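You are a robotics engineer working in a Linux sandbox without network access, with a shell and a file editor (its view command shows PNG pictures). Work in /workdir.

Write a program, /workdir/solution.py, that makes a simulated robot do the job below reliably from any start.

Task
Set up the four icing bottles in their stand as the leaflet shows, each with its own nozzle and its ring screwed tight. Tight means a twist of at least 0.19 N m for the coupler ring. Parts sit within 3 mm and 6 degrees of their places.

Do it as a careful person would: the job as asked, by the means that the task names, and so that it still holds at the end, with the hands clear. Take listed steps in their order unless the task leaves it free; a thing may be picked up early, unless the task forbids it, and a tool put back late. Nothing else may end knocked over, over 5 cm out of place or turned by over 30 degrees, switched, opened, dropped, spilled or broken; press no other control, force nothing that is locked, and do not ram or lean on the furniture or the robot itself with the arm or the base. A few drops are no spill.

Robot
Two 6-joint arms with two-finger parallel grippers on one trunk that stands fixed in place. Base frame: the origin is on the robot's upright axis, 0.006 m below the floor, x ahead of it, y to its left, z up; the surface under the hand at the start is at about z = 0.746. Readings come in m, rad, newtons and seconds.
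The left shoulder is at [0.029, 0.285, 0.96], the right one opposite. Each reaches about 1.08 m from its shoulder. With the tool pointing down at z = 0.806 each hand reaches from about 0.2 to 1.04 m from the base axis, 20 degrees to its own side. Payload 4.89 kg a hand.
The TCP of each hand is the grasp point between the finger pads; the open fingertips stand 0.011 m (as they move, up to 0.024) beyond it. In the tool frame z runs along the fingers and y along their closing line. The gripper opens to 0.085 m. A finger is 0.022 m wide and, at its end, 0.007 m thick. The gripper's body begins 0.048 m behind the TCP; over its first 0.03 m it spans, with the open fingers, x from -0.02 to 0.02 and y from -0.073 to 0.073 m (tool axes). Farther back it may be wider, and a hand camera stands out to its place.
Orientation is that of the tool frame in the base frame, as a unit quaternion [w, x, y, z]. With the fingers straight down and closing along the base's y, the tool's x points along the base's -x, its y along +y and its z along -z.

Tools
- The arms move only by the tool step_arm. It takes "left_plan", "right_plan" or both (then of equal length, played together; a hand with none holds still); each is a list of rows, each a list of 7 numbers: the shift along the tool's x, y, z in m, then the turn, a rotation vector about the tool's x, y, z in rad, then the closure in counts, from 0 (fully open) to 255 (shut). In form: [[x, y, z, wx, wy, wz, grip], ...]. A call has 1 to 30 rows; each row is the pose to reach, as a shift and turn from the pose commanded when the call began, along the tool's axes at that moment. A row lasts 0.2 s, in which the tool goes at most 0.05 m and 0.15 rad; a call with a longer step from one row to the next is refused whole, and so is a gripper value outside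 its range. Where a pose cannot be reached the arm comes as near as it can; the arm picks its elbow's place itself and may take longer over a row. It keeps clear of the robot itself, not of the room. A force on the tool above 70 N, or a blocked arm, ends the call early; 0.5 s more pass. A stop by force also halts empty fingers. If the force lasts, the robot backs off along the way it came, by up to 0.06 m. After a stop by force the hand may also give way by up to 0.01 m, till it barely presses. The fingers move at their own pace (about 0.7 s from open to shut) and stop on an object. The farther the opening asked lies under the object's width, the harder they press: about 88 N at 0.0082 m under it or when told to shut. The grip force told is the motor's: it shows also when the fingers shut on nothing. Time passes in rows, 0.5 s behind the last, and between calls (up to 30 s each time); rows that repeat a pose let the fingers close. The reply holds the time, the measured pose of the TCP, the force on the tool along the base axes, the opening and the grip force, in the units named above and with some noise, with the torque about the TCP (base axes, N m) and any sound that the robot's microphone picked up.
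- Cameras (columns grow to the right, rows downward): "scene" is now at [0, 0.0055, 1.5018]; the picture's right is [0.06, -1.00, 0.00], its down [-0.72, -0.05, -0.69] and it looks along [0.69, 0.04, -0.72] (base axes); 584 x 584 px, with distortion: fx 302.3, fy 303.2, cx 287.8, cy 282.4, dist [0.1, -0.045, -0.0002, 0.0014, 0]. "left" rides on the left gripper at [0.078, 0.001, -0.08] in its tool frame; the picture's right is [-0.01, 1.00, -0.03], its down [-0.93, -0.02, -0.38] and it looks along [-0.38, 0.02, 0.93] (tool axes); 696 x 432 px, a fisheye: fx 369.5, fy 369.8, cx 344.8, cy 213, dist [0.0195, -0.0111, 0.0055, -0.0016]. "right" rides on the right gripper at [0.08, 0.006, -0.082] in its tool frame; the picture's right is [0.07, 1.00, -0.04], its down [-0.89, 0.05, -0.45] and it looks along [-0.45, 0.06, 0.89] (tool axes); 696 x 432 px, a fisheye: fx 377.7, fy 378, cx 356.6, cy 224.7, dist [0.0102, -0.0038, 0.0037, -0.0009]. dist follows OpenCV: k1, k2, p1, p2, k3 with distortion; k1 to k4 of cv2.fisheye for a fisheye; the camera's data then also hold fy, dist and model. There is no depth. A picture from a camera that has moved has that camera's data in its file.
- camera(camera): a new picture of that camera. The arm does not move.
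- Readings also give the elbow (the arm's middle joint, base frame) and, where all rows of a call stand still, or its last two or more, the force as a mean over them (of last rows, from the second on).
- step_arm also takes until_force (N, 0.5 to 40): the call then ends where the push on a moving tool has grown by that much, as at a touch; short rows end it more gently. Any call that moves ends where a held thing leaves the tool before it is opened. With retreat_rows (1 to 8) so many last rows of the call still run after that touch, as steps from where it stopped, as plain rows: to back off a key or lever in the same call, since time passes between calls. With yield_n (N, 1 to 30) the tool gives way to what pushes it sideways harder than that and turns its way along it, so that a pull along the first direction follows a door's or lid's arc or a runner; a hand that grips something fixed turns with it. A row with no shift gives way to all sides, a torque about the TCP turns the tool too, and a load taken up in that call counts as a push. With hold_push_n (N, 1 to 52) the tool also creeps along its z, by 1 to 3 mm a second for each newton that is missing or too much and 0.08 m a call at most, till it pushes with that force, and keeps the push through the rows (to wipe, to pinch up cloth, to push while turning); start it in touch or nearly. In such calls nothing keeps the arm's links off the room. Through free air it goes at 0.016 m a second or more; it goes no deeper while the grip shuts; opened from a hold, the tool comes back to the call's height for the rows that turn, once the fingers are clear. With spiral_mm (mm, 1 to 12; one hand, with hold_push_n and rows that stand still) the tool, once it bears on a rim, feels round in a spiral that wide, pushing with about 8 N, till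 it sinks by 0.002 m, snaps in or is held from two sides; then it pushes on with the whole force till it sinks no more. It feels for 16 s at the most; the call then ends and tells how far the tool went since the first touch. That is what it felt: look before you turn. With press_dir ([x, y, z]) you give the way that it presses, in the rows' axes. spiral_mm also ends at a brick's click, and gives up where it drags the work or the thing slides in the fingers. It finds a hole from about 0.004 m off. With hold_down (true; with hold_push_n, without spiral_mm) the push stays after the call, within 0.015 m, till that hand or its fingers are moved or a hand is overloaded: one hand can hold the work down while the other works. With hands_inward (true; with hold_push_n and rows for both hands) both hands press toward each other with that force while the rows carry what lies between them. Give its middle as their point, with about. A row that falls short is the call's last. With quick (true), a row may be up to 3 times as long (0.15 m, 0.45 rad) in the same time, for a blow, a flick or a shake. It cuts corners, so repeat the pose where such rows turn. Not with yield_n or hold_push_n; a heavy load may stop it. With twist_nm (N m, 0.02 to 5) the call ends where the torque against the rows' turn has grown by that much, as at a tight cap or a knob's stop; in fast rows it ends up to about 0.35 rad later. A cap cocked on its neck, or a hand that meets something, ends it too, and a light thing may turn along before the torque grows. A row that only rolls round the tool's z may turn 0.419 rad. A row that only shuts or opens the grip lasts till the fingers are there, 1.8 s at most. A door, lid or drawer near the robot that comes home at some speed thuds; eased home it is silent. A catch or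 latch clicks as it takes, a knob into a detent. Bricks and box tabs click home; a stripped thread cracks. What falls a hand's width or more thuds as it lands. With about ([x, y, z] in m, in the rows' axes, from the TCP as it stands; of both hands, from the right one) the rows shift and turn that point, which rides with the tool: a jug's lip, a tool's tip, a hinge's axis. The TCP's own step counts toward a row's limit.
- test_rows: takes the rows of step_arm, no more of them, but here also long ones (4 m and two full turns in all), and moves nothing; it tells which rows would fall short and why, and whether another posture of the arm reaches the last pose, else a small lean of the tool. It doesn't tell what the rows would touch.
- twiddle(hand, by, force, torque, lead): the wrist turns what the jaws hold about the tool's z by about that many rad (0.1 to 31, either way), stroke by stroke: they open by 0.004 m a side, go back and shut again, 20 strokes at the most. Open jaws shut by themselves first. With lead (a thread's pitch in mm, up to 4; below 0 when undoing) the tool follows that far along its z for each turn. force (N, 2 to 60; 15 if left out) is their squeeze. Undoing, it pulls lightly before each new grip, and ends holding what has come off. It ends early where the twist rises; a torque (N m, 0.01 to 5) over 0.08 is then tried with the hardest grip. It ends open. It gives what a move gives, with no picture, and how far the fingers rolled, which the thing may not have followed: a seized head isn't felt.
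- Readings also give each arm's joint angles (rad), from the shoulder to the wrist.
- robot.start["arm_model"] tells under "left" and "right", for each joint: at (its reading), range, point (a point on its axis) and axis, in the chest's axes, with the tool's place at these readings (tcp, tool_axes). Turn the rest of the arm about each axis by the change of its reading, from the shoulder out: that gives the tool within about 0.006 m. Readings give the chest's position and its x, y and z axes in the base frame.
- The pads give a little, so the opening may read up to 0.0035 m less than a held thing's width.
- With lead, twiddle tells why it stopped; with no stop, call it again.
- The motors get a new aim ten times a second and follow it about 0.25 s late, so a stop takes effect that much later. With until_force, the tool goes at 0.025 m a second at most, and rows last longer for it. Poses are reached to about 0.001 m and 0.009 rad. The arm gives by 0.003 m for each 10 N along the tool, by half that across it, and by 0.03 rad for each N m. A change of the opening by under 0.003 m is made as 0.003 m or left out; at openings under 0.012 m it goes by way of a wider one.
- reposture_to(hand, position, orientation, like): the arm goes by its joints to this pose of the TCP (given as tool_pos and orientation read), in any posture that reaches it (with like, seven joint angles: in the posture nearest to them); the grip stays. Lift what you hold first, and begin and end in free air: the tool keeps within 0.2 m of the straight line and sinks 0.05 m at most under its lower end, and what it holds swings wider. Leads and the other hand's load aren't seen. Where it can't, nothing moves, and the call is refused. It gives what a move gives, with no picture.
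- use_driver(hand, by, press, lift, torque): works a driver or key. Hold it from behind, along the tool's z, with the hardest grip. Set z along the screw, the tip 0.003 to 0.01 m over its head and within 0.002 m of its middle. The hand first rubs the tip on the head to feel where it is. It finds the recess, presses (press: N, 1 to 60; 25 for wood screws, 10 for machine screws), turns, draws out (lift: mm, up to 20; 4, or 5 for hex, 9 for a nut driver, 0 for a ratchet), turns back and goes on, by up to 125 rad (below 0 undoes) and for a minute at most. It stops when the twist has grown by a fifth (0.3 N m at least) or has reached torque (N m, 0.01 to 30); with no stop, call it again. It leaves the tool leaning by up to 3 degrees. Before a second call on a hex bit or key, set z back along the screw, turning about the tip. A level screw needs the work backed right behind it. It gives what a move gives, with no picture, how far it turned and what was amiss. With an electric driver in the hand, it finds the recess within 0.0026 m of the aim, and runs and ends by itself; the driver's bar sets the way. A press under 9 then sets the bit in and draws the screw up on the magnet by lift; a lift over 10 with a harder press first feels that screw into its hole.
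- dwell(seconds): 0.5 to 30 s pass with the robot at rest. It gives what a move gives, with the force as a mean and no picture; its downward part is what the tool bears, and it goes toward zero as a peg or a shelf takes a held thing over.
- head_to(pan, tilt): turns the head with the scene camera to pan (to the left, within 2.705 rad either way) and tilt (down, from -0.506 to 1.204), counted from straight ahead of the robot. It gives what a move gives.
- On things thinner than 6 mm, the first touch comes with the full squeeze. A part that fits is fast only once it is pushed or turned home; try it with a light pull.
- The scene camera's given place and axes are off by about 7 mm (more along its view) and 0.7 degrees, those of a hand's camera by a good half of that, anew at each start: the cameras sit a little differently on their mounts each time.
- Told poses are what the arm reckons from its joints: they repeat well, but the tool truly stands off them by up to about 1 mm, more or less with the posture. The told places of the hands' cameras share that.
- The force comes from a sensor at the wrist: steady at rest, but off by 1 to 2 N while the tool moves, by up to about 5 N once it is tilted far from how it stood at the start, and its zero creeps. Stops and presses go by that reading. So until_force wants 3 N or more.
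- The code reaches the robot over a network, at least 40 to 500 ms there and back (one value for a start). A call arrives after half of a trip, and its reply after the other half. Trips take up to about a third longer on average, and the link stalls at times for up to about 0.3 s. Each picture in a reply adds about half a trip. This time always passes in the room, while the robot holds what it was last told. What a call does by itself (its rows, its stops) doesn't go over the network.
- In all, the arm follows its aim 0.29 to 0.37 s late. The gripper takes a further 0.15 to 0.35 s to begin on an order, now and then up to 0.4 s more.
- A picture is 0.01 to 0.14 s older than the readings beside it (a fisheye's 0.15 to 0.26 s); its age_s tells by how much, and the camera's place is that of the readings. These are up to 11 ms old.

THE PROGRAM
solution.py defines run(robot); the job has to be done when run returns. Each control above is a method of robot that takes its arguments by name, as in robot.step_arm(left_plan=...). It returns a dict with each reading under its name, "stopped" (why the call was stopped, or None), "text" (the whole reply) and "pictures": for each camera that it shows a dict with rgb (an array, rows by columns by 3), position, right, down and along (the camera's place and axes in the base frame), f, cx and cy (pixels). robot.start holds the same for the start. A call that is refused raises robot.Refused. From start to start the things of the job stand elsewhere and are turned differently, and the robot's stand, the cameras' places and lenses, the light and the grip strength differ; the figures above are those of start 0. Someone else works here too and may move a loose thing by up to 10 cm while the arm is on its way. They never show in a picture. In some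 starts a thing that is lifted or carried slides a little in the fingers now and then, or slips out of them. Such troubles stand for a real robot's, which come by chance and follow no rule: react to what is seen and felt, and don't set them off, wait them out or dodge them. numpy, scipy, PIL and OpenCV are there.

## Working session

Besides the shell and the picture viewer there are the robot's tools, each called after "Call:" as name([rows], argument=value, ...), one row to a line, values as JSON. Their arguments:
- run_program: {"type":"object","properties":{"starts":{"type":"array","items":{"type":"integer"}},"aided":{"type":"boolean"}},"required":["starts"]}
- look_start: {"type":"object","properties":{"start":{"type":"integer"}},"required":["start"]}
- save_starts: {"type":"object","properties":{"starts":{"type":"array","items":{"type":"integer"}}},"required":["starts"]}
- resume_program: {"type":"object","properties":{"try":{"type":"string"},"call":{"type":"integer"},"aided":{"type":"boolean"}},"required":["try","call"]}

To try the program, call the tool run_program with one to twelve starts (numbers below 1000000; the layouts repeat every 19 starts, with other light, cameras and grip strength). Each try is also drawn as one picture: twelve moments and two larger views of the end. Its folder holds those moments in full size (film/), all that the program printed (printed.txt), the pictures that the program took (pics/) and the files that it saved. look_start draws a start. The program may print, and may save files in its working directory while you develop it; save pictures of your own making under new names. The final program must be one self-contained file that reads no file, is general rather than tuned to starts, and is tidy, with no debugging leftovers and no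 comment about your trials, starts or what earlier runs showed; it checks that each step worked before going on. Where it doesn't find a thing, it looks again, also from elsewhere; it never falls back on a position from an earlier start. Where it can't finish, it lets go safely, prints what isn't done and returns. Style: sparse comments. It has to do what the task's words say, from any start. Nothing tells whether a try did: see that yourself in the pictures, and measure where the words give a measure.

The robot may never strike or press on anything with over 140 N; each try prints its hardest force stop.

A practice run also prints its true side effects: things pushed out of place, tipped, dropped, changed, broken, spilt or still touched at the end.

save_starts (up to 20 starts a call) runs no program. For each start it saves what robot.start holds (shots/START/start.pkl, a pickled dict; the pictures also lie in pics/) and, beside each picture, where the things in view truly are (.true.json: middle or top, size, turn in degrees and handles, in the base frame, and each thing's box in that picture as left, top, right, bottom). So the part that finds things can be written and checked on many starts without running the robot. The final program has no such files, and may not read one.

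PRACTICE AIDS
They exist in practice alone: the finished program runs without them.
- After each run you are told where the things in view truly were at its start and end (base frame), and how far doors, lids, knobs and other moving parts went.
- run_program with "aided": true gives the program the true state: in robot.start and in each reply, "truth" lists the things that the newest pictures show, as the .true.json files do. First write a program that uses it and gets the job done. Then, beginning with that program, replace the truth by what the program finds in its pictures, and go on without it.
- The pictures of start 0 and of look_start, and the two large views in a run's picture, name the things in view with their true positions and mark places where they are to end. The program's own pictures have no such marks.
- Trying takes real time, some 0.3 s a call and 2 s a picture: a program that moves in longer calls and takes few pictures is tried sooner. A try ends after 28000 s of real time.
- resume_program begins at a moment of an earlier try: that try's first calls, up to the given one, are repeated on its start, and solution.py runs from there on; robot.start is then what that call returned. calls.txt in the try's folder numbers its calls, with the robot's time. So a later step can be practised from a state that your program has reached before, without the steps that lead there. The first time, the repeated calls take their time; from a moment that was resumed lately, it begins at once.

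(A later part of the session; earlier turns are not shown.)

```bash
cd /workdir && cmp solution.py v/final1.py && echo same && wc -l solution.py && python3 -m py_compile solution.py && echo compiles && grep -nE "truth|open\(|pickle|imread|np\.load|imwrite" solution.py; ls -l --time-style=full-iso solution.py; ls -d --time-style=full-iso -l runs/031_* runs/032_*; for d in runs/031_* runs/032_*; do echo "== $d"; cat $d/printed.txt | head -12; done
```

```text
same
1932 solution.py
compiles
-rw-r--r-- 1 agent agent 93016 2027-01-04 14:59:23.077284713 +0000 solution.py
drwxr-xr-x 4 agent agent 4096 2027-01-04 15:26:31.455599376 +0000 runs/031_start200
drwxr-xr-x 4 agent agent 4096 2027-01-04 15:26:31.251599367 +0000 runs/031_start201
drwxr-xr-x 4 agent agent 4096 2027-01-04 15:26:35.039599527 +0000 runs/031_start202
drwxr-xr-x 4 agent agent 4096 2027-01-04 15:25:47.995597543 +0000 runs/031_start203
drwxr-xr-x 4 agent agent 4096 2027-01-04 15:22:37.179589495 +0000 runs/031_start204
drwxr-xr-x 4 agent agent 4096 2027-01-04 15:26:11.795598547 +0000 runs/031_start205
drwxr-xr-x 4 agent agent 4096 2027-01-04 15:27:12.515601108 +0000 runs/031_start206
drwxr-xr-x 4 agent agent 4096 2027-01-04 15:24:36.719594537 +0000 runs/031_start207
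drwxr-xr-x 4 agent agent 4096 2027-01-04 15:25:56.099597885 +0000 runs/031_start208
drwxr-xr-x 4 agent agent 4096 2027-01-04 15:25:35.415597012 +0000 runs/031_start209
drwxr-xr-x 4 agent agent 4096 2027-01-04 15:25:11.691596012 +0000 runs/031_start210
drwxr-xr-x 4 agent agent 4096 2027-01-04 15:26:59.663600566 +0000 runs/031_start211
drwxr-xr-x 4 agent agent 4096 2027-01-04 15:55:11.211671912 +0000 runs/032_start212
drwxr-xr-x 4 agent agent 4096 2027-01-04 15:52:53.879666120 +0000 runs/032_start213
drwxr-xr-x 4 agent agent 4096 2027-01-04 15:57:20.151677351 +0000 runs/032_start214
drwxr-xr-x 4 agent agent 4096 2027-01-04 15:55:14.951672070 +0000 runs/032_start215
drwxr-xr-x 4 agent agent 4096 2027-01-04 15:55:48.235673474 +0000 runs/032_start216
drwxr-xr-x 4 agent agent 4096 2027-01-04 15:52:26.795664978 +0000 runs/032_start217
drwxr-xr-x 4 agent agent 4096 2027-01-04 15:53:35.339667869 +0000 runs/032_start218
== runs/031_start200
Trying again: the gold nozzle is no longer where it was.
All four bottles are set up.
== runs/031_start201
Trying again: the green bottle slipped out of the fingers.
Trying again: the red nozzle lies badly in the fingers.
All four bottles are set up.
== runs/031_start202
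All four bottles are set up.
== runs/031_start203
All four bottles are set up.
== runs/031_start204
All four bottles are set up.
== runs/031_start205
Trying again: the black nozzle is no longer where it was.
All four bottles are set up.
== runs/031_start206
All four bottles are set up.
== runs/031_start207
All four bottles are set up.
== runs/031_start208
Trying again: the white ring is no longer where it was.
All four bottles are set up.
== runs/031_start209
Trying again: the white ring is no longer where it was.
All four bottles are set up.
== runs/031_start210
All four bottles are set up.
== runs/031_start211
Trying again: the white ring does not sit in its place.
All four bottles are set up.
== runs/032_start212
All four bottles are set up.
== runs/032_start213
All four bottles are set up.
== runs/032_start214
Trying again: the yellow bottle slipped out of the fingers.
Trying again: the red nozzle slipped out of the fingers.
All four bottles are set up.
== runs/032_start215
Trying again: the black nozzle is no longer where it was.
Trying again: the red nozzle is no longer where it was.
All four bottles are set up.
== runs/032_start216
All four bottles are set up.
== runs/032_start217
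All four bottles are set up.
== runs/032_start218
Trying again: the white ring is no longer where it was.
All four bottles are set up.
```

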